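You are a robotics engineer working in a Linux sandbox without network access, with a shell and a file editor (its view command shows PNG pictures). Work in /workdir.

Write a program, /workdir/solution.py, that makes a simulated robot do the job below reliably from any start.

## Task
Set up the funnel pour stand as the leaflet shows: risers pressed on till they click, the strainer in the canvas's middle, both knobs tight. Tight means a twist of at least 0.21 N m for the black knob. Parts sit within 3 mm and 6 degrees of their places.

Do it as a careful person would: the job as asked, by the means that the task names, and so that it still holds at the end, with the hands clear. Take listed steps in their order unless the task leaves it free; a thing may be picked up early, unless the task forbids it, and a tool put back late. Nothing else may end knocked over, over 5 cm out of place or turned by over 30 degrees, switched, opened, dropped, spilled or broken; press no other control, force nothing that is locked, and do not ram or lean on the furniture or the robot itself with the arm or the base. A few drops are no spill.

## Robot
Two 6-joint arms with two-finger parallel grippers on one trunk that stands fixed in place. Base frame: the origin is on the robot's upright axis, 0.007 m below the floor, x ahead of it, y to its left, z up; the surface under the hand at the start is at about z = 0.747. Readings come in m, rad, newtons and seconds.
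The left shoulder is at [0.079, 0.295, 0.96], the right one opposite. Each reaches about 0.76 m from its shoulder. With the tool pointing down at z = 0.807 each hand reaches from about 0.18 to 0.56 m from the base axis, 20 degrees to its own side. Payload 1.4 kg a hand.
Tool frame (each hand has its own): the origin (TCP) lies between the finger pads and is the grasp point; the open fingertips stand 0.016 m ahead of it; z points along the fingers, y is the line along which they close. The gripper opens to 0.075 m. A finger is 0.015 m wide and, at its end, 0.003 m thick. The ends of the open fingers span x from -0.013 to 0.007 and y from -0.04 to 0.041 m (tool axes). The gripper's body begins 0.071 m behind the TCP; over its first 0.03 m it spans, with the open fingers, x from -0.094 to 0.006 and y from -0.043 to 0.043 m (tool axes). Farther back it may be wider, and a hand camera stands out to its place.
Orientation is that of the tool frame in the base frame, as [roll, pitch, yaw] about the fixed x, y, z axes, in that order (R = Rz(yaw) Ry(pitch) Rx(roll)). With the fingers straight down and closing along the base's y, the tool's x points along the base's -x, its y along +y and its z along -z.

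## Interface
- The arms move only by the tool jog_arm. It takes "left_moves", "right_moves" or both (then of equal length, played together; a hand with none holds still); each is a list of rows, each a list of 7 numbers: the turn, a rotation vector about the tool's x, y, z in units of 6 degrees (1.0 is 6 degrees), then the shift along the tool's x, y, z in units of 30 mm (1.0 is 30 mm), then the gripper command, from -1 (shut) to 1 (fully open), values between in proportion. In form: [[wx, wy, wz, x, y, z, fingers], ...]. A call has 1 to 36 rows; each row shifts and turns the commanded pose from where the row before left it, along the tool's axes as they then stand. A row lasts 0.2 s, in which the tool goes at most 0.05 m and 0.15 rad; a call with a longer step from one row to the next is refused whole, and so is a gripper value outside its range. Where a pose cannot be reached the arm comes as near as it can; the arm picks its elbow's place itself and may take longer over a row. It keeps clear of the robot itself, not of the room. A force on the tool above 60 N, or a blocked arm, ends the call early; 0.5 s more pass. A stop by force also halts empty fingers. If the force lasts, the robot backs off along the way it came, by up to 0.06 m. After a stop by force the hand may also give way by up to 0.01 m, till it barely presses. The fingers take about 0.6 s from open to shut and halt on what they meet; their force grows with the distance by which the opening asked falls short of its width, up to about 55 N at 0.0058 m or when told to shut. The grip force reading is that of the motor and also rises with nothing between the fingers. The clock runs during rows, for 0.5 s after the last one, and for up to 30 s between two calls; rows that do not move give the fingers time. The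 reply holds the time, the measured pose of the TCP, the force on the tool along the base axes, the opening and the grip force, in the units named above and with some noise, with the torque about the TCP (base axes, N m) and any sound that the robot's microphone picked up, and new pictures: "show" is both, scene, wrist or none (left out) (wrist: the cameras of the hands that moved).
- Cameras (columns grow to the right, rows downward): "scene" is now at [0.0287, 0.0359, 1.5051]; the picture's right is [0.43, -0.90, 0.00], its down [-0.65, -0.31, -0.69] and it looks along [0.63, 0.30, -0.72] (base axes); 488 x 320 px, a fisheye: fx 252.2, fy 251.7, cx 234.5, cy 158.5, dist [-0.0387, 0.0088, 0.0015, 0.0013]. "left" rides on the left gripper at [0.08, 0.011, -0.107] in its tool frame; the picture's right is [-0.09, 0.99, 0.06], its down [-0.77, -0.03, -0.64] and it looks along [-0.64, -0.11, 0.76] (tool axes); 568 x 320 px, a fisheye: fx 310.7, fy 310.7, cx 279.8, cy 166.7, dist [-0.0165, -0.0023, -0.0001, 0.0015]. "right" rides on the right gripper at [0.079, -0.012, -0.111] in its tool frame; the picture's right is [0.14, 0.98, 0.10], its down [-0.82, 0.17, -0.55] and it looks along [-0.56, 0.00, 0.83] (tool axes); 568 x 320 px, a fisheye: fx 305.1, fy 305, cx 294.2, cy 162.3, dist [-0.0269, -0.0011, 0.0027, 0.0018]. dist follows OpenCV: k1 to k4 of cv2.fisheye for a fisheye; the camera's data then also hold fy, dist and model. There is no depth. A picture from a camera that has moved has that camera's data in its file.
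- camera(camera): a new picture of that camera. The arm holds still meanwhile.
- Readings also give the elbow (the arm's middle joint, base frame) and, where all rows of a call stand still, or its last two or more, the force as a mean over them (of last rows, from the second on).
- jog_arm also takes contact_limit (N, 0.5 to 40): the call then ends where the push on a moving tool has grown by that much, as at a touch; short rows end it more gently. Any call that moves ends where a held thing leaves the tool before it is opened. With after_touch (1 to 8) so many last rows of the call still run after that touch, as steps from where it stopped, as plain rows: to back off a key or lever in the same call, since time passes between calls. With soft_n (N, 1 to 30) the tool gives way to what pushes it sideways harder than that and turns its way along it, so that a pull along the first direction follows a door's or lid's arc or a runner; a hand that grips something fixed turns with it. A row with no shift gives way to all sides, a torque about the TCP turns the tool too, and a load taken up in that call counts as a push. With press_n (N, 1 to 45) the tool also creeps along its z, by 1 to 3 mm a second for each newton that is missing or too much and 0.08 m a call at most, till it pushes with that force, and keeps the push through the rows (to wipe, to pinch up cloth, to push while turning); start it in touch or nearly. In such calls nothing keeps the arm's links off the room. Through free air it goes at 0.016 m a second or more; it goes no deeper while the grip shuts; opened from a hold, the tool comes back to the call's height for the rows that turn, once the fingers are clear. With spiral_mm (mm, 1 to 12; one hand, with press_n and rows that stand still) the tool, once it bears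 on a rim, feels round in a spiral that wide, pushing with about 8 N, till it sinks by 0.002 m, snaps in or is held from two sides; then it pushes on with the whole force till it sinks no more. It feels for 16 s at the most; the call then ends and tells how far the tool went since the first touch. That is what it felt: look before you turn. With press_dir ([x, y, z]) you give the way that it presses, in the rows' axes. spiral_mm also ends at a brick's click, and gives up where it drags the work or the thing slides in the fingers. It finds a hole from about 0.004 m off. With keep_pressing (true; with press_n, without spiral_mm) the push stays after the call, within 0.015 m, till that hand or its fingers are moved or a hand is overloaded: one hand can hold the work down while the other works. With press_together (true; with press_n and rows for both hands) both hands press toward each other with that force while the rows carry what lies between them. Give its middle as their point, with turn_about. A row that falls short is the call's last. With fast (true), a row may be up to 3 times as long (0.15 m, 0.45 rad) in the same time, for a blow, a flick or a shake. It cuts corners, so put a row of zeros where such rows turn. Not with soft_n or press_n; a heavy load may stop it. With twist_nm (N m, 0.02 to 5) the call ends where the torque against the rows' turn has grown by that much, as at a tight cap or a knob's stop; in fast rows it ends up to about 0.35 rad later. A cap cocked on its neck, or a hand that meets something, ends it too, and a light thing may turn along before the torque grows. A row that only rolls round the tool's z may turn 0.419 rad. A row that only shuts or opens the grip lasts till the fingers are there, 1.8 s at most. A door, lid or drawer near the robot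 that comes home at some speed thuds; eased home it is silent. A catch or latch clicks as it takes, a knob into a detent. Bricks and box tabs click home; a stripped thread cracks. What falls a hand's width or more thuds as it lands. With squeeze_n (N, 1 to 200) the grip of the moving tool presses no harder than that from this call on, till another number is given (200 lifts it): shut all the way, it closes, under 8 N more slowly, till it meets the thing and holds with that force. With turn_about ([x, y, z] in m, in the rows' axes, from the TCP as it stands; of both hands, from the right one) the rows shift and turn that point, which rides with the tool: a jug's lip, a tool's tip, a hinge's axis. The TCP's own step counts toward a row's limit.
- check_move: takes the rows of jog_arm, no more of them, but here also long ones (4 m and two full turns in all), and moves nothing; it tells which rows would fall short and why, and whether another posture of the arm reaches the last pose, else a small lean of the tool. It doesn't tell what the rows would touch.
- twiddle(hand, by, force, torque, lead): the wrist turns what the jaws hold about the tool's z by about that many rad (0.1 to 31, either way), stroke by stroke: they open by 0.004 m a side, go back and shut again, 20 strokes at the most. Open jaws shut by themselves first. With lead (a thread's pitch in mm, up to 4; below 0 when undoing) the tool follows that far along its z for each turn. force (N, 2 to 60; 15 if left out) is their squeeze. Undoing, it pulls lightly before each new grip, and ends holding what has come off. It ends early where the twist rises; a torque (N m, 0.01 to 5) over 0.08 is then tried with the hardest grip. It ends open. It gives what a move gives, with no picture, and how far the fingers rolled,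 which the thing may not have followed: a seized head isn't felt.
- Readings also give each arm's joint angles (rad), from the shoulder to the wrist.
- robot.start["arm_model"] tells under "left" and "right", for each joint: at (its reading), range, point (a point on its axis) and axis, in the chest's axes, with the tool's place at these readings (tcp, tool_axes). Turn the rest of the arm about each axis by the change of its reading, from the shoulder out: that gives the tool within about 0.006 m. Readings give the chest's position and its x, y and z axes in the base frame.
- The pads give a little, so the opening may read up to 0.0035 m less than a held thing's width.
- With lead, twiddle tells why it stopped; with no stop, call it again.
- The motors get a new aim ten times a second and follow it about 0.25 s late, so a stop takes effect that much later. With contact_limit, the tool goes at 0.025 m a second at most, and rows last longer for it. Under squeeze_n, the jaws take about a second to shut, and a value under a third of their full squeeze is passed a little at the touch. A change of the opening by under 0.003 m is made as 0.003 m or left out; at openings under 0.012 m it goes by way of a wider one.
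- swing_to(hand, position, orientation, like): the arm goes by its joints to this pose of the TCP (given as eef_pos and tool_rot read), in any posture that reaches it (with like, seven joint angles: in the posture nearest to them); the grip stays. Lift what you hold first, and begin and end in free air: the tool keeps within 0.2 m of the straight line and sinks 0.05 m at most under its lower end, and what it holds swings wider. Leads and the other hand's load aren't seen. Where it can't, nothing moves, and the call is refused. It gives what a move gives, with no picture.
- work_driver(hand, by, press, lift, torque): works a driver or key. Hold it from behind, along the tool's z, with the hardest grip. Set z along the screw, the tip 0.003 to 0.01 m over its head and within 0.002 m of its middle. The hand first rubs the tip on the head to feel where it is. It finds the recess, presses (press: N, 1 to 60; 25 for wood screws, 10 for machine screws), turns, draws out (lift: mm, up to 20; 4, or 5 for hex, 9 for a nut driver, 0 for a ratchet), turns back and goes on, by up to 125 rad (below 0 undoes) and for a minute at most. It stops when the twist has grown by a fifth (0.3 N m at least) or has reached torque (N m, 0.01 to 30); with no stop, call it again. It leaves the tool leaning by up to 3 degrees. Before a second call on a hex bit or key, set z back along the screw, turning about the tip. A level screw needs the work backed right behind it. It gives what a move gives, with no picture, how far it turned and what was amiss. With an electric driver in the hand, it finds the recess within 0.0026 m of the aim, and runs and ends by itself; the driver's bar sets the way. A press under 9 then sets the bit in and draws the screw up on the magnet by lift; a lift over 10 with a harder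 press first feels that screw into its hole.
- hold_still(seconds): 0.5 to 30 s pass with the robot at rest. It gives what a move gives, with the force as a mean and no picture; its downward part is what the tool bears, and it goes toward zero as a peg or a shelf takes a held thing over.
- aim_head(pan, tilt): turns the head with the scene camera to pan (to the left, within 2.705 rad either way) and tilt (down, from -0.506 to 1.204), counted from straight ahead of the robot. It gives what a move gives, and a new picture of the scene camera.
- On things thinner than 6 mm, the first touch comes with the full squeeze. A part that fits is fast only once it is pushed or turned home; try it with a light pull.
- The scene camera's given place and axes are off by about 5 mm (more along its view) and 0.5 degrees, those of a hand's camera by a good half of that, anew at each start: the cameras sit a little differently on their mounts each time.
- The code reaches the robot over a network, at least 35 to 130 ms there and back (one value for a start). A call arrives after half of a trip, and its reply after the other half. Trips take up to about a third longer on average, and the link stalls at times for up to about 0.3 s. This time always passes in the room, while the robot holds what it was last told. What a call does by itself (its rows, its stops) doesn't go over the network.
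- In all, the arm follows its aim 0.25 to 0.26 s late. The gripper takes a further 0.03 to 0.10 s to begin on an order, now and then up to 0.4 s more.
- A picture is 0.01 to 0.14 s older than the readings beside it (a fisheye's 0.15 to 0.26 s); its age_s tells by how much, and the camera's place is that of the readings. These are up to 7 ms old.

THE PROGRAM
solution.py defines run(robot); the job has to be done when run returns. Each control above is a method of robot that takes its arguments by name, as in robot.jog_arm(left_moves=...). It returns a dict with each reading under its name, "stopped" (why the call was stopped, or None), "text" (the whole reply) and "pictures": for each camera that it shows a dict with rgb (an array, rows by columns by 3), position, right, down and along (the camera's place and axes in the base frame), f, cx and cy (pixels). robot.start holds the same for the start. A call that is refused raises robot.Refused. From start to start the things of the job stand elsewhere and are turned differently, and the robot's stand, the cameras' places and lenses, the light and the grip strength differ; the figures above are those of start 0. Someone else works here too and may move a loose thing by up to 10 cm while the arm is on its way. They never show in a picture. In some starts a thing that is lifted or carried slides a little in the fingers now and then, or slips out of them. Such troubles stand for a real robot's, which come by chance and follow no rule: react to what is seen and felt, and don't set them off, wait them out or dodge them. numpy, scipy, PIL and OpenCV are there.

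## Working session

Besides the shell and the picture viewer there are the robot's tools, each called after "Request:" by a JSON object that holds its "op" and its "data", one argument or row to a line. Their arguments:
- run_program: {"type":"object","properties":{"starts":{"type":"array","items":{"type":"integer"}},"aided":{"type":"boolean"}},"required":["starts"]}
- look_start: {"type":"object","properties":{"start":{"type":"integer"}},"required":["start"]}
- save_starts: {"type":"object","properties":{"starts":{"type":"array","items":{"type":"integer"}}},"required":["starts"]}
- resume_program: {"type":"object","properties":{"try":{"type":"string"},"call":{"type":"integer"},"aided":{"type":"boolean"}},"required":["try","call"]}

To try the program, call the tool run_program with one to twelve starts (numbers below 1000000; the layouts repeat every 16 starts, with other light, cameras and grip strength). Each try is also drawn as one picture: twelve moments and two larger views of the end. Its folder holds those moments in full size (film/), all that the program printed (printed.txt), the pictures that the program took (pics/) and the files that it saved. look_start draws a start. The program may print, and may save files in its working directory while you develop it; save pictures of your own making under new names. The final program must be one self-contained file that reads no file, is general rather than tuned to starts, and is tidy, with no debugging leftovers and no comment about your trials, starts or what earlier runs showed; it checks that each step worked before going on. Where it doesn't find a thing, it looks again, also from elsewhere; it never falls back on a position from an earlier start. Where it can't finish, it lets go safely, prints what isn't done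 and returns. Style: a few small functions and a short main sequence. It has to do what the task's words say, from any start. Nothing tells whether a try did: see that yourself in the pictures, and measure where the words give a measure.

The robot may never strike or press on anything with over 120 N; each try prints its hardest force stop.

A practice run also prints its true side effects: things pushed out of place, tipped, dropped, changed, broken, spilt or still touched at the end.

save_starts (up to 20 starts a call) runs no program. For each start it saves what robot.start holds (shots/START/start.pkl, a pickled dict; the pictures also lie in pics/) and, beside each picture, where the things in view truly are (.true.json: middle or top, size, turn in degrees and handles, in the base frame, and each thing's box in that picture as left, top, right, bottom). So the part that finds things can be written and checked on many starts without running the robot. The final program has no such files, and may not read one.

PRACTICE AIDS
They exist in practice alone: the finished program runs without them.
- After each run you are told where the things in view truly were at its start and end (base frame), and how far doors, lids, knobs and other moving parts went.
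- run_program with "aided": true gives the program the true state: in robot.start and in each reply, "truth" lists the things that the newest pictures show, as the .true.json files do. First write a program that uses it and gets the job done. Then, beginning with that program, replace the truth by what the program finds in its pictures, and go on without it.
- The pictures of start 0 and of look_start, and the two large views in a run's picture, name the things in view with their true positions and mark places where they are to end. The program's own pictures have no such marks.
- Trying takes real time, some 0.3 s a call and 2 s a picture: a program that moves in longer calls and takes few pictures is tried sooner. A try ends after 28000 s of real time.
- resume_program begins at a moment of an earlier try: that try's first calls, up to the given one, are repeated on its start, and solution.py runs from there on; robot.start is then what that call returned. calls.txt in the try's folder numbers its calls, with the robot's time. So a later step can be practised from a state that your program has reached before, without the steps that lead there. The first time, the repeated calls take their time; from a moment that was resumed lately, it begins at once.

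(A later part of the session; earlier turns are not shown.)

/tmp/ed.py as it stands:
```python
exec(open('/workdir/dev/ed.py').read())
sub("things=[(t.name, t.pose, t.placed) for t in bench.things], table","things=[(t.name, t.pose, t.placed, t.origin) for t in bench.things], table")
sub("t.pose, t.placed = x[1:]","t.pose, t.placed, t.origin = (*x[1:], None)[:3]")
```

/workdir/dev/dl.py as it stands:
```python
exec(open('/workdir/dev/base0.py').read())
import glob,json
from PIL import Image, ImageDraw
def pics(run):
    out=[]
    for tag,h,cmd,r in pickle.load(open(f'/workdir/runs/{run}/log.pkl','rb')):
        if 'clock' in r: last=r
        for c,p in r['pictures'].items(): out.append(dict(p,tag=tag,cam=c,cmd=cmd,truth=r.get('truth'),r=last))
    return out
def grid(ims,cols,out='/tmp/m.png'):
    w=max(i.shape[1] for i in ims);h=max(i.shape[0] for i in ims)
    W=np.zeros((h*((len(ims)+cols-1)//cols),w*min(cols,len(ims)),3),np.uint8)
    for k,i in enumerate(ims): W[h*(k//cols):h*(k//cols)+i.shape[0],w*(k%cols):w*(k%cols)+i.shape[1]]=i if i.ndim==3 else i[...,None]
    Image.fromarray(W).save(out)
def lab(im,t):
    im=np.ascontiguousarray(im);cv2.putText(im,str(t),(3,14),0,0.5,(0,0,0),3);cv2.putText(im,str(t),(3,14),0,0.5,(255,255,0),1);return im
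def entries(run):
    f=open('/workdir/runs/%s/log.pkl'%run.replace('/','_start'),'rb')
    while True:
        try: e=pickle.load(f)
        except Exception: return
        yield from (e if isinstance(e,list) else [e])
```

```bash
cd /workdir && cat src/h_steps.py src/i_main.py dev/hook.py dev/full.py dev/ed.py dev/build.sh
```

```text
# ---------------------------------------------------------------- the leaflet's steps

TAPS = MM * np.vstack([np.zeros((2, 3)), ring(1.7, 0, sides=6)[[0, 3, 5, 2, 4, 1]], ring(3.2, 0, sides=8)[np.arange(8) * 3 % 8]])
CANVAS_SEAT, STUD_TIP, PITCH = 38.5 * MM, 6 * MM, 1.25 * MM
NOTCH, TIGHT = np.pi / 16, 0.29  # a knob is turned notch by notch (rad) till its twist has grown by so much (N m)


def feel_in(arm, seat, rim, taps=TAPS):
    """Lowers the held part onto its seat; as long as it stays up on the rim, lifts it and tries again close by.

    It passes the rim on the shoulder's own arc, which it keeps to however that joint jerks."""
    for offset in taps:
        mouth, arc = shift(offset) @ over(arm, seat, rim), arm.levers(arm.q, apply(arm.hold, arm.held.kind.foot))[1, :3]
        arm.settle(shift(7 * MM * arc / arc[2]) @ mouth, NEAR * [1, 1, 1.3, 1.5, 1.5, 1])
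        if arm.touch(mouth, 2 * MM, arc / arc[2]) < -2 * MM and (tap(arm, seat, offset) > 0.25 * rim or arm.held.kind is FUNNEL):
            sight(arm)
        log("tapped", np.multiply(offset, 1000), off_seat(arm, seat) * 1000, rel(arm.held))
        height = off_seat(arm, seat)[2]
        if -TOO_LOW < height < min(0.6 * rim, 0.01) or arm.bench.clicked:
            return
        arm.move(shift((0.008 + max(rim - height, 0)) * Z) @ arm.tool)
        sight(arm)
    raise Trouble("the %s doesn't go in" % arm.held.name)


def take_by_nub(arm, pose):
    """Moves the fingers up a riser that stands on its peg, till their tips bear on its shoulder."""
    arm.grip(0.044)
    arm.hold = shift(np.array([3, 0, 16]) * MM - apply(arm.hold, 0.03 * Z)) @ arm.hold
    tool = pose @ inv(arm.hold)
    arm.settle(shift(0.01 * Z) @ tool, NEAR * [1.5, 1.5, 1.3, 1, 1, 3])
    arm.grip(0.022)
    height = arm.touch(tool, 0.01)
    arm.grip(0)
    log("nub", height * 1000, arm.width, rel(arm.held))


def press_riser(arm, seat):
    """Sets the riser on its peg and pushes ever harder till it clicks. For more than the pads would bear, it is taken by its nub."""
    bench = arm.bench
    try:
        line_up(arm, seat, 0.018)
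        feel_in(arm, seat, 0.0097)
    except Trouble:
        if not bench.clicked:
            raise
    pose = bench.use(arm).held.pose
    for attempt, forces in enumerate([(6, 12, 20, 28), (14, 28, 34, 40, 45, 50), (28, 40, 45, 50, 54)]):
        if attempt:
            take_by_nub(arm, pose)
        base = arm.q
        for force in *forces, 0:
            with suppress(Trouble):  # a hard push may be reported as a blocked arm
                arm.push(base, force * (not bench.clicked))
            log("push", force, off_seat(arm, seat) * 1000, arm.reply[arm.name + "_wrist_force"], arm.width)
            if bench.clicked:
                return


def lay_canvas(arm, seat):
    """The hand can't lie flat so low. It hooks the far side behind the risers' nubs, sinks with a loose grip and draws the fingers off."""
    def tilted(tilt, pull=0.0):
        return nearest(shift(CANVAS_SEAT * Z) @ CANVAS.turns, seat) @ shift((0.055 - pull) * X) @ spin(Y, tilt) @ shift(-0.052 * X)

    def ease(goal, pace):
        if arm.width > 0.008:
            with suppress(Trouble):  # the canvas is meant to leave the fingers
                arm.move(goal, pace)
            log("hooked", rel(arm.held), arm.width, gap(arm.tool, goal)[:3] * 1000, gap(P, STATE.get('P', UPRIGHT))[:2] * 1000)

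    dip, last = angle(seat[:3, 2], Z), 8 * DEG
    line_up(arm, tilted(dip), 0.016)
    arm.settle(over(arm, tilted(dip)), 1.5 * NEAR)
    log("down", rel(arm.held))
    arm.grip(0, 3)
    start, (hooked, free) = arm.tool, (over(arm, tilted(last, pull) @ prised(dip - last), -0.003) for pull in (0.01, 0.045))
    P = STATE.get('P', UPRIGHT)
    for part in 0.33, 0.67, 1:
        ease(nudged(start, part * gap(start, hooked)), 0.005)
    for _ in range(4):
        if arm.tool[2, 3] > hooked[2, 3] + 6 * MM:
            ease(shift(gap(hooked, arm.tool)[:3] * [0.7, 0.7, 0]) @ hooked, 0.005)
    for _ in range(2):
        ease(free, 0.01)
    if arm.width > 0.008:
        arm.grip(0, CANVAS.squeeze)
        raise Trouble("the canvas doesn't leave the fingers")
    arm.hold = inv(arm.tool) @ arm.bench.pan.pose @ tilted(0, 0.003)


def stand_strainer(arm, seat):
    line_up(arm, seat, 0.009)
    for attempt in range(6):
        arm.settle(over(arm, seat, 4 * MM))
        arm.settle(over(arm, seat, 0.5 * MM), NEAR * [1, 1, 0.5, 1, 1, 2])
        sight(arm)
        log("set", off_seat(arm, seat) * 1000, rel(arm.held))
        if norm(off_seat(arm, seat)[:3] * [1, 1, 0.5]) < (1.1 + 0.2 * attempt) * MM:
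            return


def stand_post(arm, seat):
    """The post goes in leaning, one corner first; drawn into the socket's corner, it is set upright."""
    def foot(lean, slide, height):
        tipped = shift((0.01 + slide) * corner) @ turn(lean * DEG * unit(np.cross(Z, corner))) @ shift(-0.01 * corner)
        return over(arm, seat @ tipped, height)

    for corner in sorted(box(1, 1, 0)[::2], key=lambda corner: -arm.hold[2, :3] @ corner):
        line_up(arm, seat, 0.036)
        arm.settle(foot(8, -3 * MM, 0.034), NEAR * 1.6)
        height = arm.touch(foot(8, -3 * MM, 0), -0.015)
        log("corner", corner, height * 1000, rel(arm.held))
        for lean, slide, sink in (8, 0, 2), (8, 3, 3), (4, 3, 4), (0, 2, 6), (0, 0, 9):
            arm.move(foot(lean, slide * MM, height - sink * MM), 0.004)
        if tap(arm, seat) < 0.012:
            return
        arm.move(over(arm, seat, 0.045))
    raise Trouble("the post doesn't go in")


def lay_bridge(arm, seat):
    """The end by the hand goes on first. Held loosely, the other end is swung to and fro till it drops on its stud."""
    def swung(rise, swing=0, along=0):
        ends = spin(Z, swing / (2 * SPAN)) @ spin(Y, -rise / (2 * SPAN))
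        return seat @ shift(BRIDGE.foot + along * MM * X) @ ends @ shift(-BRIDGE.foot)

    for _ in range(4):
        line_up(arm, swung(20), 0.024)
        feel_in(arm, swung(20), 0.016)
        sight(arm)
        for alongs in (0,), (2, -2):
            arm.settle(over(arm, swung(12), 3 * MM), NEAR * [1, 1, 1, 0.6, 0.6, 0.4])
            arm.grip(0, 2)
            for along, swing in [*itertools.product(alongs, (0, 6, -6)), (0, 0)]:
                arm.move(over(arm, swung(0, swing, along), 3 * MM), 0.003)
            arm.grip(0)
            seen = sight(arm)
            ends = apply(inv(arm.bench.pan.pose @ seat) @ arm.held.pose, np.outer([1, -1], BRIDGE.foot))
            log("swung", ends.ravel() * 1000, rel(arm.held))
            if seen and abs(ends[:, 2]).max() < 0.009:
                return
        arm.move(shift(0.03 * Z) @ arm.tool, 0.005)
    raise Trouble("the bridge doesn't go on")


def takes_bridge_along(arm, seat):
    """Tries the held knob with a light pull: on its thread it lifts the bridge's end."""
    bench, low, (bridge,) = arm.bench, arm.tool, arm.bench.named("bridge")
    view = arm.look()
    view.others = bench.cover(bridge)
    before = track(view, BRIDGE.shape, bridge.pose, [0.005, 0.005, 0.001, 0.008, 0.008, 0.03], 10)[0]
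    arm.settle(shift(0.012 * Z) @ low, NEAR * [3, 3, 1.3, 2, 2, 3])
    view = arm.look()
    view.others, rise = bench.cover(bridge), arm.tool[2, 3] - low[2, 3]
    way = bench.pan.pose[:3, 0] * np.sign(seat[0, 3])
    lifted = nudged(before, rise * np.r_[Z / 2, np.cross(way, Z) / (2 * SPAN * MM)])
    stayed, came = (fit([view], BRIDGE.shape, pose, [0.5 * MM] * 3 + [0.003] * 3, widths=(2.5, 1.3))[1] for pose in (before, lifted))
    log("pull", rise * 1000, stayed, came, rel(arm.held), rel(bridge))
    return came > stayed or rise < 5 * MM


def tighten(arm, arc):
    """Turns a threaded knob down stroke by stroke; toward the thread's end it goes notch by notch and feels the twist.

    The knob is tight when the twist has ended a stroke, and is there again at once in a new grip."""
    turns, higher, twists, stiff = 0.0, 1.5 * MM, [], False
    for _ in range(300 // (len(arc) - 1)):
        level = higher + max(STUD_TIP - MM - PITCH * turns, 0)
        with suppress(Trouble):
            arm.grip(0.055)
            back = arc[norm(arc - inv(arm.bench.pan.pose) @ arm.held.pose, axis=(1, 2)).argmin()::-1]
            arm.follow(arm.joints(over(arm, back, level + MM)))
            arm.relax()
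            arm.settle(over(arm, arc[0], level), NEAR * [2, 2, 1.2, 2, 2, 3])
            arm.grip(0, KNOB.squeeze)
            if not 0.025 < arm.width < 0.0335:  # the fingers have slid off its top, or have the bridge
                higher = np.clip(higher + 2 * MM * np.sign(arm.width - 0.03), -4 * MM, 8 * MM)
                log("  regrip", arm.width, rel(arm.held))
                continue
            notches, retry = 4 if turns < 3.5 else 1, stiff
            for count, path in enumerate(arm.joints(over(arm, arc[1:], level)).reshape(-1, notches, 6)):
                twists.append(arm.follow(path, 0.012)[arm.name + "_moment"][2])
                turns += notches * NOTCH / (2 * np.pi)
                stiff = twists[-1] > np.median(twists) + TIGHT
                if stiff:
                    break
            log("  stroke", count, twists[-4:], arm.width, rel(arm.held))
            if stiff and retry and count < 2:
                log("tight", turns, np.median(twists), twists[-6:], rel(arm.held))
                return
    let_go(arm)
    raise Failure("a knob doesn't get tight")


def screw_knob(arm, seat):
    """Starts the knob on its thread with the longest stroke that the arm has room for, then tightens it."""
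    circle = seat @ spin(Z, -NOTCH * np.arange(48))
    cost = arm.effort(over(arm, circle), 0.055, arm.held) + strain(arm.joints(over(arm, circle, 0.03)))
    arc = circle[min((slice(first, first + count + 1) for first in range(0, 32, 2) for count in (4, 8, 12)),
                     key=lambda part: cost[part].max() - 4 * np.log(part.stop - part.start))]
    log("arc", len(arc), cost[:32:2])
    for count, offset in enumerate(TAPS[1:]):
        if count % 3 == 0:
            line_up(arm, arc[0], STUD_TIP + 0.008)
        arm.bench.use(arm).settle(shift(offset) @ over(arm, arc[0], STUD_TIP + 5 * MM))
        height = tap(arm, arc[0], offset)
        arm.follow(arm.joints(shift(offset) @ over(arm, arc[1:], height - MM)))
        if takes_bridge_along(arm, seat):
            arm.settle(over(arm, arc[-1], STUD_TIP - MM), 2 * NEAR)
            return tighten(arm, arc)
    raise Trouble("the knob doesn't catch its thread")


def hang_funnel(arm, seat):
    line_up(arm, seat, 0.044)
    feel_in(arm, seat, 0.0285, 2.5 * TAPS)


# Each step: the part, its seats in the pan's frame (mm; the orange stripe is at -y) and how it goes on.
STEPS = [("riser", box(PEG, PEG, (PAN_FLOOR, PAN_FLOOR))[::2], press_riser),
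         ("canvas", [(0, 0, 38.5)], lay_canvas),
         ("strainer", [(0, 0, 55.5)], stand_strainer),
         ("post", [(SPAN, 0, PAN_FLOOR), (-SPAN, 0, PAN_FLOOR)], stand_post),
         ("bridge", [(0, 0, 134.5)], lay_bridge),
         ("knob", [(SPAN, 0, 144.5), (-SPAN, 0, 144.5)], screw_knob),
         ("purple funnel", [(-56, 0, 116)], hang_funnel),
         ("white funnel", [(0, 0, 116)], hang_funnel),
         ("teal funnel", [(56, 0, 116)], hang_funnel)]


# ---------------------------------------------------------------- the job

def bring(bench, thing, seat):
    """Gets a thing into a hand that can take it to its seat. Returns that arm and the seat, turned to suit it."""
    for passes in range(7):
        if not bench.holder:
            if not (thing.perched or locate(bench, thing, sure=FOUND if passes else SURE)):
                raise Trouble("the %s isn't to be found" % thing.name)
            thing.badly_held = awkwardness(bench, thing) > 20
            if thing.centre[0] > 0.45 and awkwardness(bench, thing) > 45 and not len(pinches(bench, thing)):
                rake(bench, thing)
                continue
            arm, grip, grasp, _, _ = plan(bench, thing, bench.pan.pose @ seat)
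            pick(arm, thing, grip, grasp)
        bench.holder.look()
        arm, _, _, pose, last = plan(bench, thing, bench.pan.pose @ seat)
        if last:
            snap(bench, "holding " + thing.name)
            return arm, inv(bench.pan.pose) @ pose
        set_down(arm, pose)
    raise Trouble("no good hold on the %s" % thing.name)


def recover(bench, put_back):
    """After a setback: gets the hands clear and finds the stand anew."""
    for arm in bench.arms:
        if not arm.away:
            arm.relax()
            if arm.held and (arm.opening or arm.width < 0.008):
                arm.held.pose, arm.held = arm.tool @ arm.hold, None
            if not (arm.held or arm.opening):
                arm.grip(arm.width + 0.014)
            arm.move(shift(0.03 * Z) @ arm.tool if arm.held else arm.tool @ shift(-BACK * Z))
    if bench.holder and put_back:
        set_down(bench.holder, bench.holder.held.origin)
    survey_stand(bench)


def install(bench, name, seat, fasten):
    """Puts a part of that name on a seat, and starts over after each setback."""
    thing = bench.holder and bench.holder.held
    for bench.setbacks in range(8):
        try:
            if bench.setbacks and not thing.perched:
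                recover(bench, bench.setbacks % 2 == 0 and thing.kind is not CANVAS)
            if not (bench.holder or thing and thing.perched):
                thing = min((t for t in bench.named(name) if not t.placed), key=lambda t: awkwardness(bench, t))
            arm, turned = bring(bench, thing, seat)
            bench.clicked = False
            fasten(arm, turned)
            let_go(arm)
            if thing.kind is KNOB or thing.kind is RISER and bench.clicked or is_seated(bench, thing, seat):
                if thing.kind is RISER and not bench.clicked:
                    bench.doubts.append("a riser stands on its peg, but didn't click")
                thing.pose, thing.placed = nearest(bench.pan.pose @ seat @ thing.kind.turns, thing.pose), True
                log("DONE", name, rel(thing))
                snap(bench, name)
                return
        except (Trouble, bench.robot.Refused) as trouble:
            log("SETBACK", name, trouble)
    raise Trouble("the %s isn't in its place" % name)


def run(robot):
    bench = unsnap(robot) if robot.start["clock"] > 5 else Bench(robot)
    STATE["bench"] = bench
    try:
        if not bench.pan.placed:
            take_stock(bench)
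            snap(bench, "calibrated")
        for name, places, fasten in STEPS:
            for place in sorted(np.multiply(places, MM), key=lambda place: -apply(bench.pan.pose, place)[0]):
                if not any(t.placed and norm(apply(bench.pan.pose, place) - t.pose[:3, 3]) < 0.01 for t in bench.named(name)):
                    install(bench, name, shift(place), fasten)
        print("Not finished: %s." % "; ".join(bench.doubts) if bench.doubts else "The stand is set up.")
    except (Failure, robot.Refused) as failure:
        print("Not finished: %s. Not in place: %s." % (failure, ", ".join(t.name for t in bench.things if t.kind.grips is not None and not t.placed)))
        with suppress(Failure, robot.Refused):
            recover(bench, True)
    with suppress(Failure, robot.Refused):
        bench.use(None)

# ---- development hooks
import pickle, time, traceback
np.set_printoptions(precision=2, suppress=True, linewidth=220)
np.set_printoptions(precision=1)
LOG, LINES, STATE, ROOM = [], [], {}, {}
def log(*a):
    open('log.txt', 'a').write("%6.1f #%d " % (STATE.get('clock', 0), STATE.get('calls', 0)) + " ".join("%.3f" % x if isinstance(x, float) else str(x) for x in a) + "\n")
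class Spy:
    def __init__(s, robot): s.r = robot; s.start = robot.start; s.Refused = robot.Refused; s.see(robot.start)
    def see(s, r):
        STATE['clock'] = r.get('clock', STATE.get('clock', 0))
        if r.get('truth'):
            STATE['truth'] = r['truth']
            for t in r['truth']:
                if t['name'] == 'drip pan': STATE['P'] = true_pose(t, PAN)
    def __getattr__(s, n):
        def call(**k):
            STATE['calls'] = STATE.get('calls', 0) + 1
            if STATE['calls'] > STATE.get('cap', 1e9) or STATE['clock'] > STATE.get('until', 1e9): raise TimeoutError('cap')
            if LOG and 'things' in LOG[-1]: LOG[-1]['after'] = [(t.name, t.pose) for t in STATE['bench'].things]
            r = getattr(s.r, n)(**k); s.see(r)
            if LOG: pickle.dump(LOG.pop(), open('log.pkl', 'ab'))
            LOG.append(dict(n=n, k=k, r=r, i=STATE['calls']))
            if 'clock' in r:
                extra = [l for l in r['text'].split('\n') if not l.startswith(('clock', 'left_', 'right_', 'chest', 'head', 'left joints', 'right joints'))]
                extra = [l for l in extra if not ('so far' in l and l in LINES)]; LINES.extend(l for l in extra if 'so far' in l)
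                if extra: log('   >', n, ' | '.join(extra))
            return r
        return call
_look = Arm.look
def look(self):
    v = _look(self); b = STATE['bench'] = self.bench
    LOG[-1].update(pose=v.pose, tool=self.tool, width=self.width, q=self.q, aim=self.aim, mount=self.mount, table=b.table, things=[(t.name, t.pose) for t in b.things], tag=STATE.get('tag'), held=self.held and self.held.name, hold=self.hold)
    return v
Arm.look = look
def true_pose(t, kind):
    return shift(t['centre']) @ spin(Z, (t['yaw'] + (180 if kind is POST else 0)) * DEG) @ spin(Y, t['tilt'] * DEG) @ shift(-kind.shape.centre[2] * Z)
KINDS = {'drip pan': PAN, 'primed canvas': CANVAS, 'pink strainer': STRAINER, 'square post': POST, 'oak bridge': BRIDGE, 'purple funnel': FUNNEL, 'white funnel': FUNNEL, 'teal funnel': FUNNEL, 'yellow riser': RISER, 'black knob': KNOB, 'funnel stand': STAND}
def wrap(main):
    def run(robot):
        try: main(Spy(robot))
        except Exception: print(traceback.format_exc().split('\n')[-2][:100]); log(' / '.join(l.strip()[20:] for l in traceback.format_exc().split('\n') if 'File' in l), traceback.format_exc().split('\n')[-2])
        finally:
            import resource
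            log('cpu', int(time.process_time()), 'MB', resource.getrusage(0).ru_maxrss // 1000); pickle.dump(LOG.pop(), open('log.pkl', 'ab'))
    return run
PANS = [(.50,.19),(.45,-.01),(.59,.04),(.42,.065),(.54,-.02),(.45,.05),(.50,.25),(.56,-.06),(.54,-.10),(.56,.03),(.56,.045),(.40,.11),(.555,-.07),(.45,.03),(.46,.03),(.47,.08)]
YAWS = [-89,-84,88,-91,83,-83,-73,-79,-88,-74,-77,-87,-90,90,76,-97]
def layout(P):
    return int(np.argmin(norm(np.array(PANS) - P[:2, 3], axis=1) * 300 + abs(np.array(YAWS) - np.arctan2(P[1, 0], P[0, 0]) / DEG)))
def truly(thing):
    c = [true_pose(t, thing.kind) for t in STATE.get('truth', []) if thing.name in t['name']]
    return min(c, key=lambda T: norm(T[:3, 3] - thing.pose[:3, 3])) if c else None
def rel(thing):
    T = truly(thing)
    if T is None or 'P' not in STATE: return ''
    T = inv(STATE['P']) @ T
    b = STATE['bench']; c = thing.kind.shape.centre; B = inv(b.pan.pose) @ (b.holder.tool @ b.holder.hold if b.holder and b.holder.held is thing else thing.pose)
    return 'TRUE %s tilt %.0f yaw %.0f ERR %s' % ((apply(T, c) - c).round(4) * 1000, angle(T[:3, 2], Z) / DEG, np.arctan2(T[1, 0], T[0, 0]) / DEG, (apply(B, c) - apply(T, c)).round(4) * 1000)
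def snap(bench, tag):
    S = dict(things=[(t.name, t.pose, t.placed, t.origin) for t in bench.things], table=bench.table, top=bench.top, P=STATE.get('P'), off=bench.head_error,
             arms=[dict({k: getattr(a, k) for k in ('error', 'aim', 'opening', 'hold', 'mount')}, held=a.held and bench.things.index(a.held)) for a in bench.arms])
    pickle.dump(S, open('snap%d.pkl' % (STATE['calls']), 'wb')); log('SNAP', tag)
def unsnap(robot):
    _, STATE['calls'], S = min(SNAPS, key=lambda s: abs(s[0] - robot.start['clock'])); S = pickle.loads(S)
    robot.start['pictures'] = {h: robot.camera(camera=h)['pictures'][h] for h in ('left', 'right')}
    STATE['bench'] = bench = Bench(robot); bench.things += [Thing('support', k, WOOD) for k in (REST, TRESTLE)]
    for t, x in zip(bench.things, S['things']): t.pose, t.placed, t.origin = (*x[1:], None)[:3]
    bench.table, bench.top, STATE['P'], bench.head_error = S['table'], S['top'], S['P'], S['off']
    for a, d in zip(bench.arms, S['arms']):
        a.__dict__.update(d); a.held = a.held and bench.things[a.held]; a.note(robot.start)
    return bench
STATE['until'] = 4600
run = wrap(run)
import glob
def sub(old,new,count=1):
    hits=[f for f in glob.glob('/workdir/src/*.py')+['/workdir/dev/hook.py'] if old in open(f).read()]
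    assert len(hits)==1 and open(hits[0]).read().count(old)==count,(old,hits)
    s=open(hits[0]).read();open(hits[0],'w').write(s.replace(old,new))
def redef(head,new):
    """replaces the def/class starting with `head`"""
    hits=[f for f in glob.glob('/workdir/src/*.py')+['/workdir/dev/hook.py'] if '\n'+head in open(f).read()];assert len(hits)==1,(head,hits)
    L=open(hits[0]).read().split('\n');i=[k for k,l in enumerate(L) if l.startswith(head)];assert len(i)==1,(head,i);i=i[0]
    ind=len(head)-len(head.lstrip());j=i+1
    while j<len(L) and (not L[j].strip() or len(L[j])-len(L[j].lstrip())>ind): j+=1
    while not L[j-1].strip(): j-=1
    L[i:j]=new.strip('\n').split('\n') if new else [];open(hits[0],'w').write('\n'.join(L))
#!/bin/bash
# build.sh eN [023/14:368 ...]
cd /workdir; cat src/[a-y]_*.py dev/hook.py dev/$1.py > solution.py; shift
python3 - "$@" >> solution.py <<'PY'
import sys,re
S=[]
for a in sys.argv[1:]:
    run,call=a.split(':');run='runs/'+run.replace('/','_start')
    clock=float(re.search(r'([\d.]+) #%s SNAP'%call,open(run+'/log.txt').read()).group(1))
    S.append((clock,int(call),open(f'{run}/snap{call}.pkl','rb').read()))
print('SNAPS =',S)
PY
python3 dev/check.py
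```

```bash
cd /workdir && cat dev/L.sh dev/R.sh; cat src/b_view.py | sed -n 1,227p | grep -n "^def \|^class \|    def \|^[A-Z]" ; dev/L.sh 057/38 "swung|tapped|SETBACK|DONE|line |plan bridge|SNAP" 60 230
```

```text
#!/bin/bash
# L.sh run/start pattern [tail]
grep -E "$2" /workdir/runs/${1/\//_start}/log.txt | cut -c8- | tr -s ' ' | sed 's/array//g; s/\[ /[/g' | cut -c1-${4:-190} | tail -${3:-40}
#!/bin/bash
# R.sh run/start from to [exclude-regex] [width]
awk -v a=$2 -v b=$3 '{n=substr($2,2)+0} n>=a && n<=b' /workdir/runs/${1/\//_start}/log.txt | grep -vE "${4:-trim|review}" | grep -vE "> [a-z_]+ (stops|hardest press of base, trunk or arm) so far: [0-9]+( N)?$" | cut -c8- | tr -s ' ' | sed 's/array//g; s/\[ /[/g; s/; the commanded pose is now the measured one//' | cut -c1-${5:-190}
3:RESTING = [0.01, 0.01, 0.004, 0.012, 0.012, 0.2]  # how far a thing on the table may differ from a guess
4:OPPONENT = np.array([[0.33, 0.33, 0.33], [1.0, -1.0, 0.0], [0.4, 0.4, -0.8]], np.float32)
7:def gradients(rgb):
12:def edginess(gx, gy, nx, ny):
19:def tint(rgb):
25:class View:
28:    def __init__(self, picture):
38:    def pixels(self, local):
43:    def project(self, points):
46:    def rays(self, pixels):
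53:    def on_level(self, pixels, z):
57:    def sample(self, image, pixels):
62:    def shows(self, points):
68:    def outline(self, shape, pose):
76:    def edginess(self, pixels, normals):
81:class Edges:
84:    def __init__(self, view, shape, pose, reach):
95:    def travel(self, local_pose):
98:    def match(self, travel, width):
106:def fit(views, shape, pose, slack, prior=None, widths=(5, 2.5, 1.3)):
129:def slide(view, shape, pose, reach, count=1):
148:def likeness(view, colour, table, points):
158:def sweep(view, shape, poses, span, coloured):
186:def search(view, thing, centre, span):
208:def stud_first(view, thing, pose):
210:    def evidence(pose):
222:def track(view, shape, pose, slack, reach, spread=(0, 0, 0, 0, 0, 0)):
#660 line [-3.9 -2.6 28.5 -9.8 30.7 4.2]
#664 line [1.5 -0.4 12.1 -4.8 18.5 0.5]
#677 DONE strainer TRUE [0.3 1. 55.8] tilt 0 yaw -133 ERR [-0.3 -1. -0.3]
#677 SNAP strainer
#732 SNAP holding post
#738 line [1.6 11.3 56.3 -13.2 -6.4 2.4]
#743 line [0. 0.1 40. -12.5 1.3 -5.8]
#767 line [1.5 0.3 52.2 1.4 -2.5 1. ]
#770 line [0.2 0.9 39.2 1.4 13.1 3.1]
#798 DONE post TRUE [125.6 0.3 8. ] tilt 0 yaw -90 ERR [-0.6 -0.3 0.5]
#798 SNAP post
#816 SNAP holding post
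#823 line [-0.6 -0.6 53.2 -22.2 11.3 5.1]
#826 line [-0.2 -0.5 40.7 -17. 7.8 -4.7]
#853 DONE post TRUE [-124.3 0.4 8. ] tilt 0 yaw 180 ERR [-0.7 -0.4 0.5]
#853 SNAP post
#856 plan bridge take [0.2 1.4] put [inf 1.4] total 3.372 spot 0 arm 1 grip 10 1.577 [-0.1 0.5 -0.9] [0.1 -0.5 -0.9] [0.5 0.2 0.9]
#868 plan bridge take [inf 0.] put [inf 1.4] total 1.659 spot 0 arm 1 grip 27 0.000 [-0.1 0.5 -0.9] [0.1 -0.5 -0.9] [0.5 0.2 0.9]
#868 SNAP holding bridge
#875 line [-3.4 0.7 43.2 -2.8 -6.5 5.3]
#879 line [0.9 -0.2 26.6 0.8 -5.3 -2.5]
#890 tapped [0. 0. 0.] [3.9 0.3 15.3 -17.9 -13.1 -6.1] TRUE [6.2 3.3 159. ] tilt 4 yaw -1 ERR [-1.7 -2. -0.8]
#911 tapped [0. 0. 0.] [2.8 0.5 -2.6 -13.5 -5. -4.4] TRUE [6. 2.4 142. ] tilt 4 yaw -1 ERR [-2.4 -1.1 -0.7]
#922 swung [-123.9 -1.2 -0.4 125.7 -1.9 14.1] TRUE [0.9 2.9 142. ] tilt 4 yaw -1 ERR [-1.5 -1.3 -0.6]
#936 swung [-124.5 -1. 0.8 125.1 -2. 13.8] TRUE [2.1 3.5 143. ] tilt 3 yaw -1 ERR [-2.2 -2.1 -1.2]
#943 line [-0.9 0.7 43.8 17.5 -13.9 -16.8]
#948 line [1. -0.3 24.6 -7. -8.7 -2.6]
#960 tapped [0. 0. 0.] [1.8 -0.3 -1.2 -34.8 -3.5 -12.1] TRUE [5.3 3.6 145. ] tilt 6 yaw -1 ERR [-2.8 -1.9 -2.2]
#976 swung [-127.6 -4. 15.6 122.4 -4.3 14.2] TRUE [4.9 5.8 150. ] tilt 1 yaw -1 ERR [-2.3 -1.8 -0.6]
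#996 swung [-127.9 -3.8 16.1 122.1 -5.1 11.5] TRUE [4.9 5.8 150. ] tilt 1 yaw -1 ERR [-2.1 -1.5 -1.7]
#1003 line [0.4 5.2 42.1 20.3 -11.7 -14.2]
#1007 line [0.6 0.3 26.1 -0.3 0.4 1.6]
#1025 tapped [0. 0. 0.] [2. 0.9 -1.1 -28.8 5.9 -9.5] TRUE [5.3 3.6 146. ] tilt 6 yaw -1 ERR [-2.4 -1.1 -1.9]
#1040 swung [-127.6 -4.3 15.8 122.3 -5.1 10.1] TRUE [4. 6.1 150. ] tilt 0 yaw 0 ERR [-1.4 -1.5 -2.5]
#1060 swung [-128.4 -4.5 15.3 121.6 -5.7 12.3] TRUE [4.9 5.8 150. ] tilt 1 yaw -1 ERR [-1.6 -0.9 -1.7]
#1067 line [-0.2 5.4 43.1 29.8 -12.1 -7.6]
#1072 line [0.2 -0.6 24.1 -5.7 -7.6 1.7]
#1084 tapped [0. 0. 0.] [1.9 0.4 -1.6 -26.9 -4. -10.8] TRUE [5.6 4.6 145. ] tilt 5 yaw -1 ERR [-3. -2.4 -2.7]
#1098 swung [-125.2 -2.6 0.1 124.4 -7.1 12.3] TRUE [3.3 7.4 142. ] tilt 4 yaw -1 ERR [-2.6 -2.6 -1.3]
#1104 SETBACK bridge stopped in row 10 (left hand): the held thing left the tool; the commanded pose is now the measured one
#1114 plan bridge take [inf 0.] put [inf 1.2] total 1.180 spot 0 arm 1 grip 27 0.000 [0. 0. -1.] [0.2 -0.6 -0.8] [0.5 0.2 0.9]
#1114 SNAP holding bridge
#1120 line [1.8 -6.1 20.5 -0.1 22.7 -15.9]
#1124 line [-4.8 3.4 49.1 3.8 4.4 5.2]
#1128 line [2.5 -0.9 8.7 -7.3 18.1 -3.6]
#1156 tapped [0. 0. 0.] [0.2 -0.6 -1.2 -6.7 40.4 -6.5] TRUE [3.6 8.3 142. ] tilt 4 yaw -2 ERR [-1.8 -8. 6.3]
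#1175 swung [-120. -0.7 3.1 129.1 2.2 24.7] TRUE [1.9 26.6 106. ] tilt 14 yaw -12 ERR [-6. -27.4 42.4]
#1192 swung [-121.2 0.4 5.2 128. -1.9 24.5] TRUE [1.9 26.6 106. ] tilt 14 yaw -12 ERR [-4.8 -25.9 43.3]
#1199 line [8.9 6. 42.9 17.3 -44.7 -6.2]
#1205 line [5.3 -1.5 4.5 -12.6 -68. -7.1]
#1210 line [-12.1 -0.6 48.3 -11.5 -28. 8.5]
#1213 line [8.9 -3.6 9.6 -12.2 -107.8 -25.7]
#1219 line [-5.5 0.6 35.1 2.4 9.2 14. ]
#1220 SETBACK bridge the bridge doesn't get over its place
#1299 SETBACK bridge the bridge isn't to be found
#1394 SETBACK bridge the bridge isn't to be found
#1491 SETBACK bridge the bridge isn't to be found
#1586 SETBACK bridge the bridge isn't to be found
#1681 SETBACK bridge the bridge isn't to be found
#1776 SETBACK bridge the bridge isn't to be found
```

```bash
cd /workdir && cat dev/show.py dev/tr.py dev/rd.py; dev/R.sh 057/38 911 937 "review" 220
```

```text
"""show.py cols scale crop run:call[,call] ...   (draws the things as believed at the next look if '+' follows)"""
exec(open('/workdir/dev/vz.py').read())
import sys
KINDS = dict([k[:2] for k in KIT])
ims=[];sc=float(sys.argv[2]);crop=int(sys.argv[3])
for a in sys.argv[4:]:
    run,calls=a.split(':');run=run.replace('/','_start');V={v.i:v for v in looks(run,only=[int(c.rstrip('-')) for c in calls.split(',')])}
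    for c in calls.split(','):
        v=V[int(c.rstrip('-'))];items=[] if c[-1]=='-' else [(PAN_DETAIL if n=='drip pan' else KINDS[n].shape,p) for n,p in v.e.get('after',v.e['things']) if p is not None and n in KINDS]
        ims.append(lab(draw(v,items,sc,(apply(v.e['tool'],.025*Z),crop) if crop else None),f'{run} #{c}'))
grid(ims,int(sys.argv[1]))
"""tr.py run name [min mm] [from] [to]: when a thing truly moved"""
exec(open('/workdir/dev/vz.py').read())
import sys
last=None;seen=0;A=sys.argv+[None]*3
for e in entries(A[1].replace('/','_start')):
    if not int(A[4] or 0)<=e['i']<=int(A[5] or 1e9): continue
    if 'thud' in e['r'].get('text',''): print('  thud #%d'%e['i'])
    ts=[t for t in e['r'].get('truth') or [] if A[2] in t['name']]
    if ts:
        now=np.array([[*t['centre'],t['tilt']/1000] for t in ts])
        for c,t in zip(now,ts):
            if last is None or norm(last-c,axis=1).min()>float(A[3] or 4)/1000: print('#%s..%d'%(seen if last is not None else '',e['i']),t['centre'],'tilt',t['tilt'],'yaw',t['yaw']);last=c[None] if last is None else np.vstack([last,c])
        seen=e['i']
exec(open('/workdir/dev/vz.py').read())
import sys
np.set_printoptions(precision=1,suppress=True,linewidth=200)
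L=entries(sys.argv[1]);h=sys.argv[2];a,b=map(int,sys.argv[3:5])
for e in L:
    r=e['r']
    if a<=e['i']<=b and h+'_eef_pos' in r:
        T=[(np.array(t['centre'])*1000,t['yaw'],t['tilt']) for t in r.get('truth') or [] if len(sys.argv)>5 and sys.argv[5] in t['name'] and norm(np.array(t['centre'])-r[h+'_eef_pos'])<.1]
        print(e['i'],e['n'][:5],'t%.1f'%r['clock'],np.array(r[h+'_eef_pos'])*1000,'F',np.array(r[h+'_wrist_force']),'M',r[h+'_moment'],'w',r[h+'_gripper_width'],r[h+'_gripper_force'],*T[:1])
#911 trim (0, 1, 0) [-0.9 2.5 -4.4 8.7 -9.2 4. ] [-1.3 2.5 -4.4] [-1.3 1.7 0.5 1.3 5.2 -1.2]
#911 felt [0. 0. 0.] [2.8 0.5 -2.6 -13.5 -5. -4.4] TRUE [6. 2.4 142. ] tilt 4 yaw -1 ERR [-2.4 -1.1 -0.7]
#911 tapped [0. 0. 0.] [2.8 0.5 -2.6 -13.5 -5. -4.4] TRUE [6. 2.4 142. ] tilt 4 yaw -1 ERR [-2.4 -1.1 -0.7]
#912 anchor 0.509 [2.2 -2.7 -3.1 -3.4 7.2 0.2]
#912 side 0.595 [-0.4 -3.4 4.8 -0. 4.3 0.4]
#912 cross [126.5 1.4 130.8] [-0.6 0.3 -0.8] 0.000 TRUE [6. 2.4 142. ] tilt 4 yaw -1 ERR [-3.7 -0.2 -2.2]
#913 hold 0.519 [-0.7 -0.1 0.5 1.1 2.5 -0.3]
#913 anchor 0.561 [-1. 3.7 -1.2 13. 11.8 -1.4]
#913 cross [127.9 0.7 133.7] [0.2 0.1 -1. ] 0.022 TRUE [6. 2.4 142. ] tilt 4 yaw -1 ERR [-2.3 -1. -0.5]
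#914 trim (1, 1, 1) [-1.5 2.7 4.6 -17. -18.3 4.3] [-0.6 -0.3 0.7] [-1.6 -1.4 2. -2.9 -1.6 -1. ]
#921 anchor 0.540 [2.7 -2. -3.1 -2. 0.4 -5.8]
#921 side 0.612 [1.5 -3.9 0.8 -0.6 -60.6 1.2]
#921 cross [123.4 2.2 133.4] [-0.6 0.3 -0.8] 0.000 TRUE [0.9 2.9 142. ] tilt 4 yaw -1 ERR [-2. -0.5 -1.2]
#922 hold 0.489 [-0.2 -0.1 0.4 -0.6 1.9 1.5]
#922 anchor 0.627 [-0.8 -0.4 -1. -7.9 12.4 3.7]
#922 cross [123.9 0.6 133.7] [0.3 0.1 -1. ] 0.482 TRUE [0.9 2.9 142. ] tilt 4 yaw -1 ERR [-1.5 -1.3 -0.6]
#922 swung [-123.9 -1.2 -0.4 125.7 -1.9 14.1] TRUE [0.9 2.9 142. ] tilt 4 yaw -1 ERR [-1.5 -1.3 -0.6]
#923 trim (0, 0, 0) [-0.9 -1.4 3.4 -9.3 -3.4 2.5] [-0.5 -1.4 3.4] [0.5 -0.1 0.1 1.2 -1.8 1.2]
#924 trim (0, 0, 0) [-0.5 -1.4 3.4 -9.2 -5.5 2. ] [0.1 -1.5 3.5] [0.5 -0.1 0.1 1. -2.6 1.3]
#925 trim (0, 0, 0) [0.1 -1.5 3.5 -8.9 -10.6 0.3] [-0.2 -0.4 1.7] [0.5 -0.1 0.1 -1.1 -2.8 1.4]
#935 anchor 0.534 [3.6 -2. -2.9 -2.1 0.3 -1.9]
#935 side 0.612 [1.5 -3.5 1.3 1.2 -47.8 -1.7]
#935 cross [124.3 1.6 134.9] [-0.6 0.3 -0.8] 0.000 TRUE [2.1 3.5 143. ] tilt 3 yaw -1 ERR [-2.4 -1.4 -1.4]
#936 hold 0.501 [-0.2 -0. 0.5 0.4 2. 0.1]
#936 anchor 0.635 [-0.9 -0.3 -0.6 -4.3 9. 6.2]
#936 cross [124.5 0.5 135. ] [0.3 0.1 -0.9] 0.250 TRUE [2.1 3.5 143. ] tilt 3 yaw -1 ERR [-2.2 -2.1 -1.2]
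#936 swung [-124.5 -1. 0.8 125.1 -2. 13.8] TRUE [2.1 3.5 143. ] tilt 3 yaw -1 ERR [-2.2 -2.1 -1.2]
```

```bash
cd /workdir && python3 dev/show.py 2 1.6 0 057/38:921,922,921-,922- && python3 dev/rd.py 057_start38 left 914 935 bridge; python3 - <<'E'
exec(open('/workdir/dev/vz.py').read())
for e in entries('057_start38'):
    if e['i'] in (853,875,890,912,921,935,976,996,1040,1098):
        print(e['i'],[(t['name'][:6],t['centre'],t['tilt'],t['yaw']) for t in e['r'].get('truth') or [] if t['name'] in('square post','drip pan','oak bridge')])
E
```

```text
914 jog_a t1646.3 [521.1 188.1 890.1] F [ 8.3 -0.7 -0.3] M [0.1, 0.13, 0.1] w 0.0355 57.8 (array([503., 249., 888.]), -73.0, 3)
915 jog_a t1647.5 [521.1 187.2 889.5] F [ 0.6 -0.6 -1.6] M [-0.03, 0.01, 0.01] w 0.0359 6.3 (array([503., 249., 887.]), -74.0, 3)
916 jog_a t1649.7 [520.5 187.4 886.8] F [10.6  0.1 -0.9] M [0.14, 0.14, 0.1] w 0.0359 6.1 (array([502., 248., 885.]), -74.0, 4)
917 jog_a t1651.3 [519.4 187.4 886.5] F [ 9.3  0.8 -0.2] M [0.14, 0.06, -0.08] w 0.0359 5.8 (array([500., 247., 885.]), -73.0, 4)
918 jog_a t1653.7 [523.  189.1 888.9] F [-9.2 -1.7 -2.1] M [0.06, -0.05, 0.06] w 0.0359 6.1 (array([506., 250., 888.]), -75.0, 4)
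919 jog_a t1656.3 [519.7 186.9 886.7] F [10.5  2.1 -0.8] M [-0.09, 0.05, -0.09] w 0.0359 5.9 (array([502., 250., 885.]), -74.0, 4)
920 jog_a t1657.3 [519.9 187.2 886.5] F [ 1.1  0.3 -1.5] M [-0.03, 0.01, -0.02] w 0.0355 54.7 (array([502., 250., 885.]), -74.0, 4)
923 jog_a t1659.7 [519.3 187.4 886.5] F [-2.2  0.5 -2.5] M [0.14, -0.1, -0.07] w 0.0355 54.2 (array([502., 250., 885.]), -74.0, 4)
924 jog_a t1661.2 [518.5 186.8 886.9] F [-2.9  0.3 -2.1] M [0.48, -0.05, -0.08] w 0.0355 55.4 (array([501., 249., 885.]), -74.0, 4)
925 jog_a t1662.5 [518.9 185.4 888. ] F [-3.7 -0.3 -1.7] M [0.29, -0.02, -0.05] w 0.0355 54.9 (array([501., 248., 886.]), -74.0, 3)
926 jog_a t1663.8 [518.7 185.1 888.4] F [-4.2 -0.3 -2.4] M [-0.08, -0.08, -0.03] w 0.0359 6.2 (array([501., 248., 886.]), -74.0, 3)
927 jog_a t1666.0 [519.2 190.  886.8] F [ 8.7  0.  -0.2] M [0.19, 0.2, 0.09] w 0.0359 5.9 (array([501., 250., 885.]), -74.0, 4)
928 jog_a t1667.5 [518.6 190.9 888.5] F [ 9.5  0.5 -0.5] M [0.37, 0.12, -0.1] w 0.0359 5.6 (array([499., 251., 887.]), -73.0, 3)
929 jog_a t1669.8 [521.  190.7 889.6] F [-9.  -2.3 -0.7] M [0.08, -0.06, 0.08] w 0.0359 5.1 (array([504., 251., 888.]), -75.0, 3)
930 jog_a t1672.4 [520.7 186.5 887.4] F [9.6 2.4 0.3] M [0.0, 0.05, -0.1] w 0.0359 5.0 (array([503., 249., 886.]), -74.0, 3)
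931 jog_a t1674.0 [518.4 183.9 887. ] F [9.8 1.8 0.2] M [0.18, 0.11, -0.12] w 0.0359 5.3 (array([499., 246., 885.]), -72.0, 3)
932 jog_a t1676.4 [522.4 186.7 886.9] F [-9.6 -2.5 -0.2] M [0.13, -0.06, 0.07] w 0.0359 5.5 (array([505., 247., 886.]), -75.0, 3)
933 jog_a t1679.2 [520.5 188.8 887.9] F [ 9.4  1.  -0.5] M [0.26, 0.11, -0.1] w 0.0359 5.5 (array([502., 249., 886.]), -74.0, 3)
934 jog_a t1680.3 [520.4 188.1 887.3] F [ 0.9  0.1 -1.3] M [0.08, 0.08, -0.05] w 0.0355 55.2 (array([503., 249., 886.]), -74.0, 3)
853 [('drip p', [0.499, 0.25, 0.755], 0, -73.0), ('square', [0.463, 0.369, 0.817], 0, -73.0), ('square', [0.535, 0.13, 0.817], 0, 17.0), ('oak br', [0.242, 0.217, 0.757], 0, 96.0)]
875 [('drip p', [0.499, 0.25, 0.755], 0, -73.0), ('square', [0.463, 0.369, 0.817], 0, -73.0), ('square', [0.535, 0.13, 0.817], 0, 17.0), ('oak br', [0.499, 0.25, 0.932], 5, -73.0)]
890 [('drip p', [0.499, 0.25, 0.755], 0, -73.0), ('square', [0.463, 0.369, 0.817], 0, -73.0), ('square', [0.536, 0.13, 0.817], 1, 17.0), ('oak br', [0.504, 0.245, 0.902], 4, -74.0)]
912 [('drip p', [0.499, 0.25, 0.755], 0, -73.0), ('square', [0.463, 0.369, 0.817], 0, -73.0), ('square', [0.536, 0.128, 0.818], 3, 17.0), ('oak br', [0.503, 0.245, 0.885], 4, -74.0)]
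921 [('drip p', [0.499, 0.25, 0.755], 0, -73.0), ('square', [0.463, 0.369, 0.817], 0, -73.0), ('square', [0.535, 0.13, 0.817], 1, 17.0), ('oak br', [0.502, 0.25, 0.885], 4, -74.0)]
935 [('drip p', [0.499, 0.25, 0.755], 0, -73.0), ('square', [0.462, 0.37, 0.817], 1, -73.0), ('square', [0.535, 0.13, 0.817], 0, 17.0), ('oak br', [0.503, 0.249, 0.886], 3, -74.0)]
976 [('drip p', [0.499, 0.25, 0.755], 0, -73.0), ('square', [0.463, 0.37, 0.817], 1, -73.0), ('square', [0.535, 0.131, 0.817], 0, 17.0), ('oak br', [0.506, 0.247, 0.893], 1, -74.0)]
996 [('drip p', [0.499, 0.25, 0.755], 0, -73.0), ('square', [0.462, 0.37, 0.817], 1, -73.0), ('square', [0.535, 0.13, 0.817], 0, 17.0), ('oak br', [0.506, 0.247, 0.893], 1, -74.0)]
1040 [('drip p', [0.499, 0.25, 0.755], 0, -73.0), ('square', [0.463, 0.37, 0.817], 1, -73.0), ('square', [0.535, 0.13, 0.817], 0, 17.0), ('oak br', [0.506, 0.248, 0.893], 0, -73.0)]
1098 [('drip p', [0.499, 0.25, 0.755], 0, -73.0), ('square', [0.464, 0.37, 0.817], 1, -73.0), ('square', [0.538, 0.13, 0.818], 3, 17.0), ('oak br', [0.507, 0.249, 0.885], 4, -74.0)]
```

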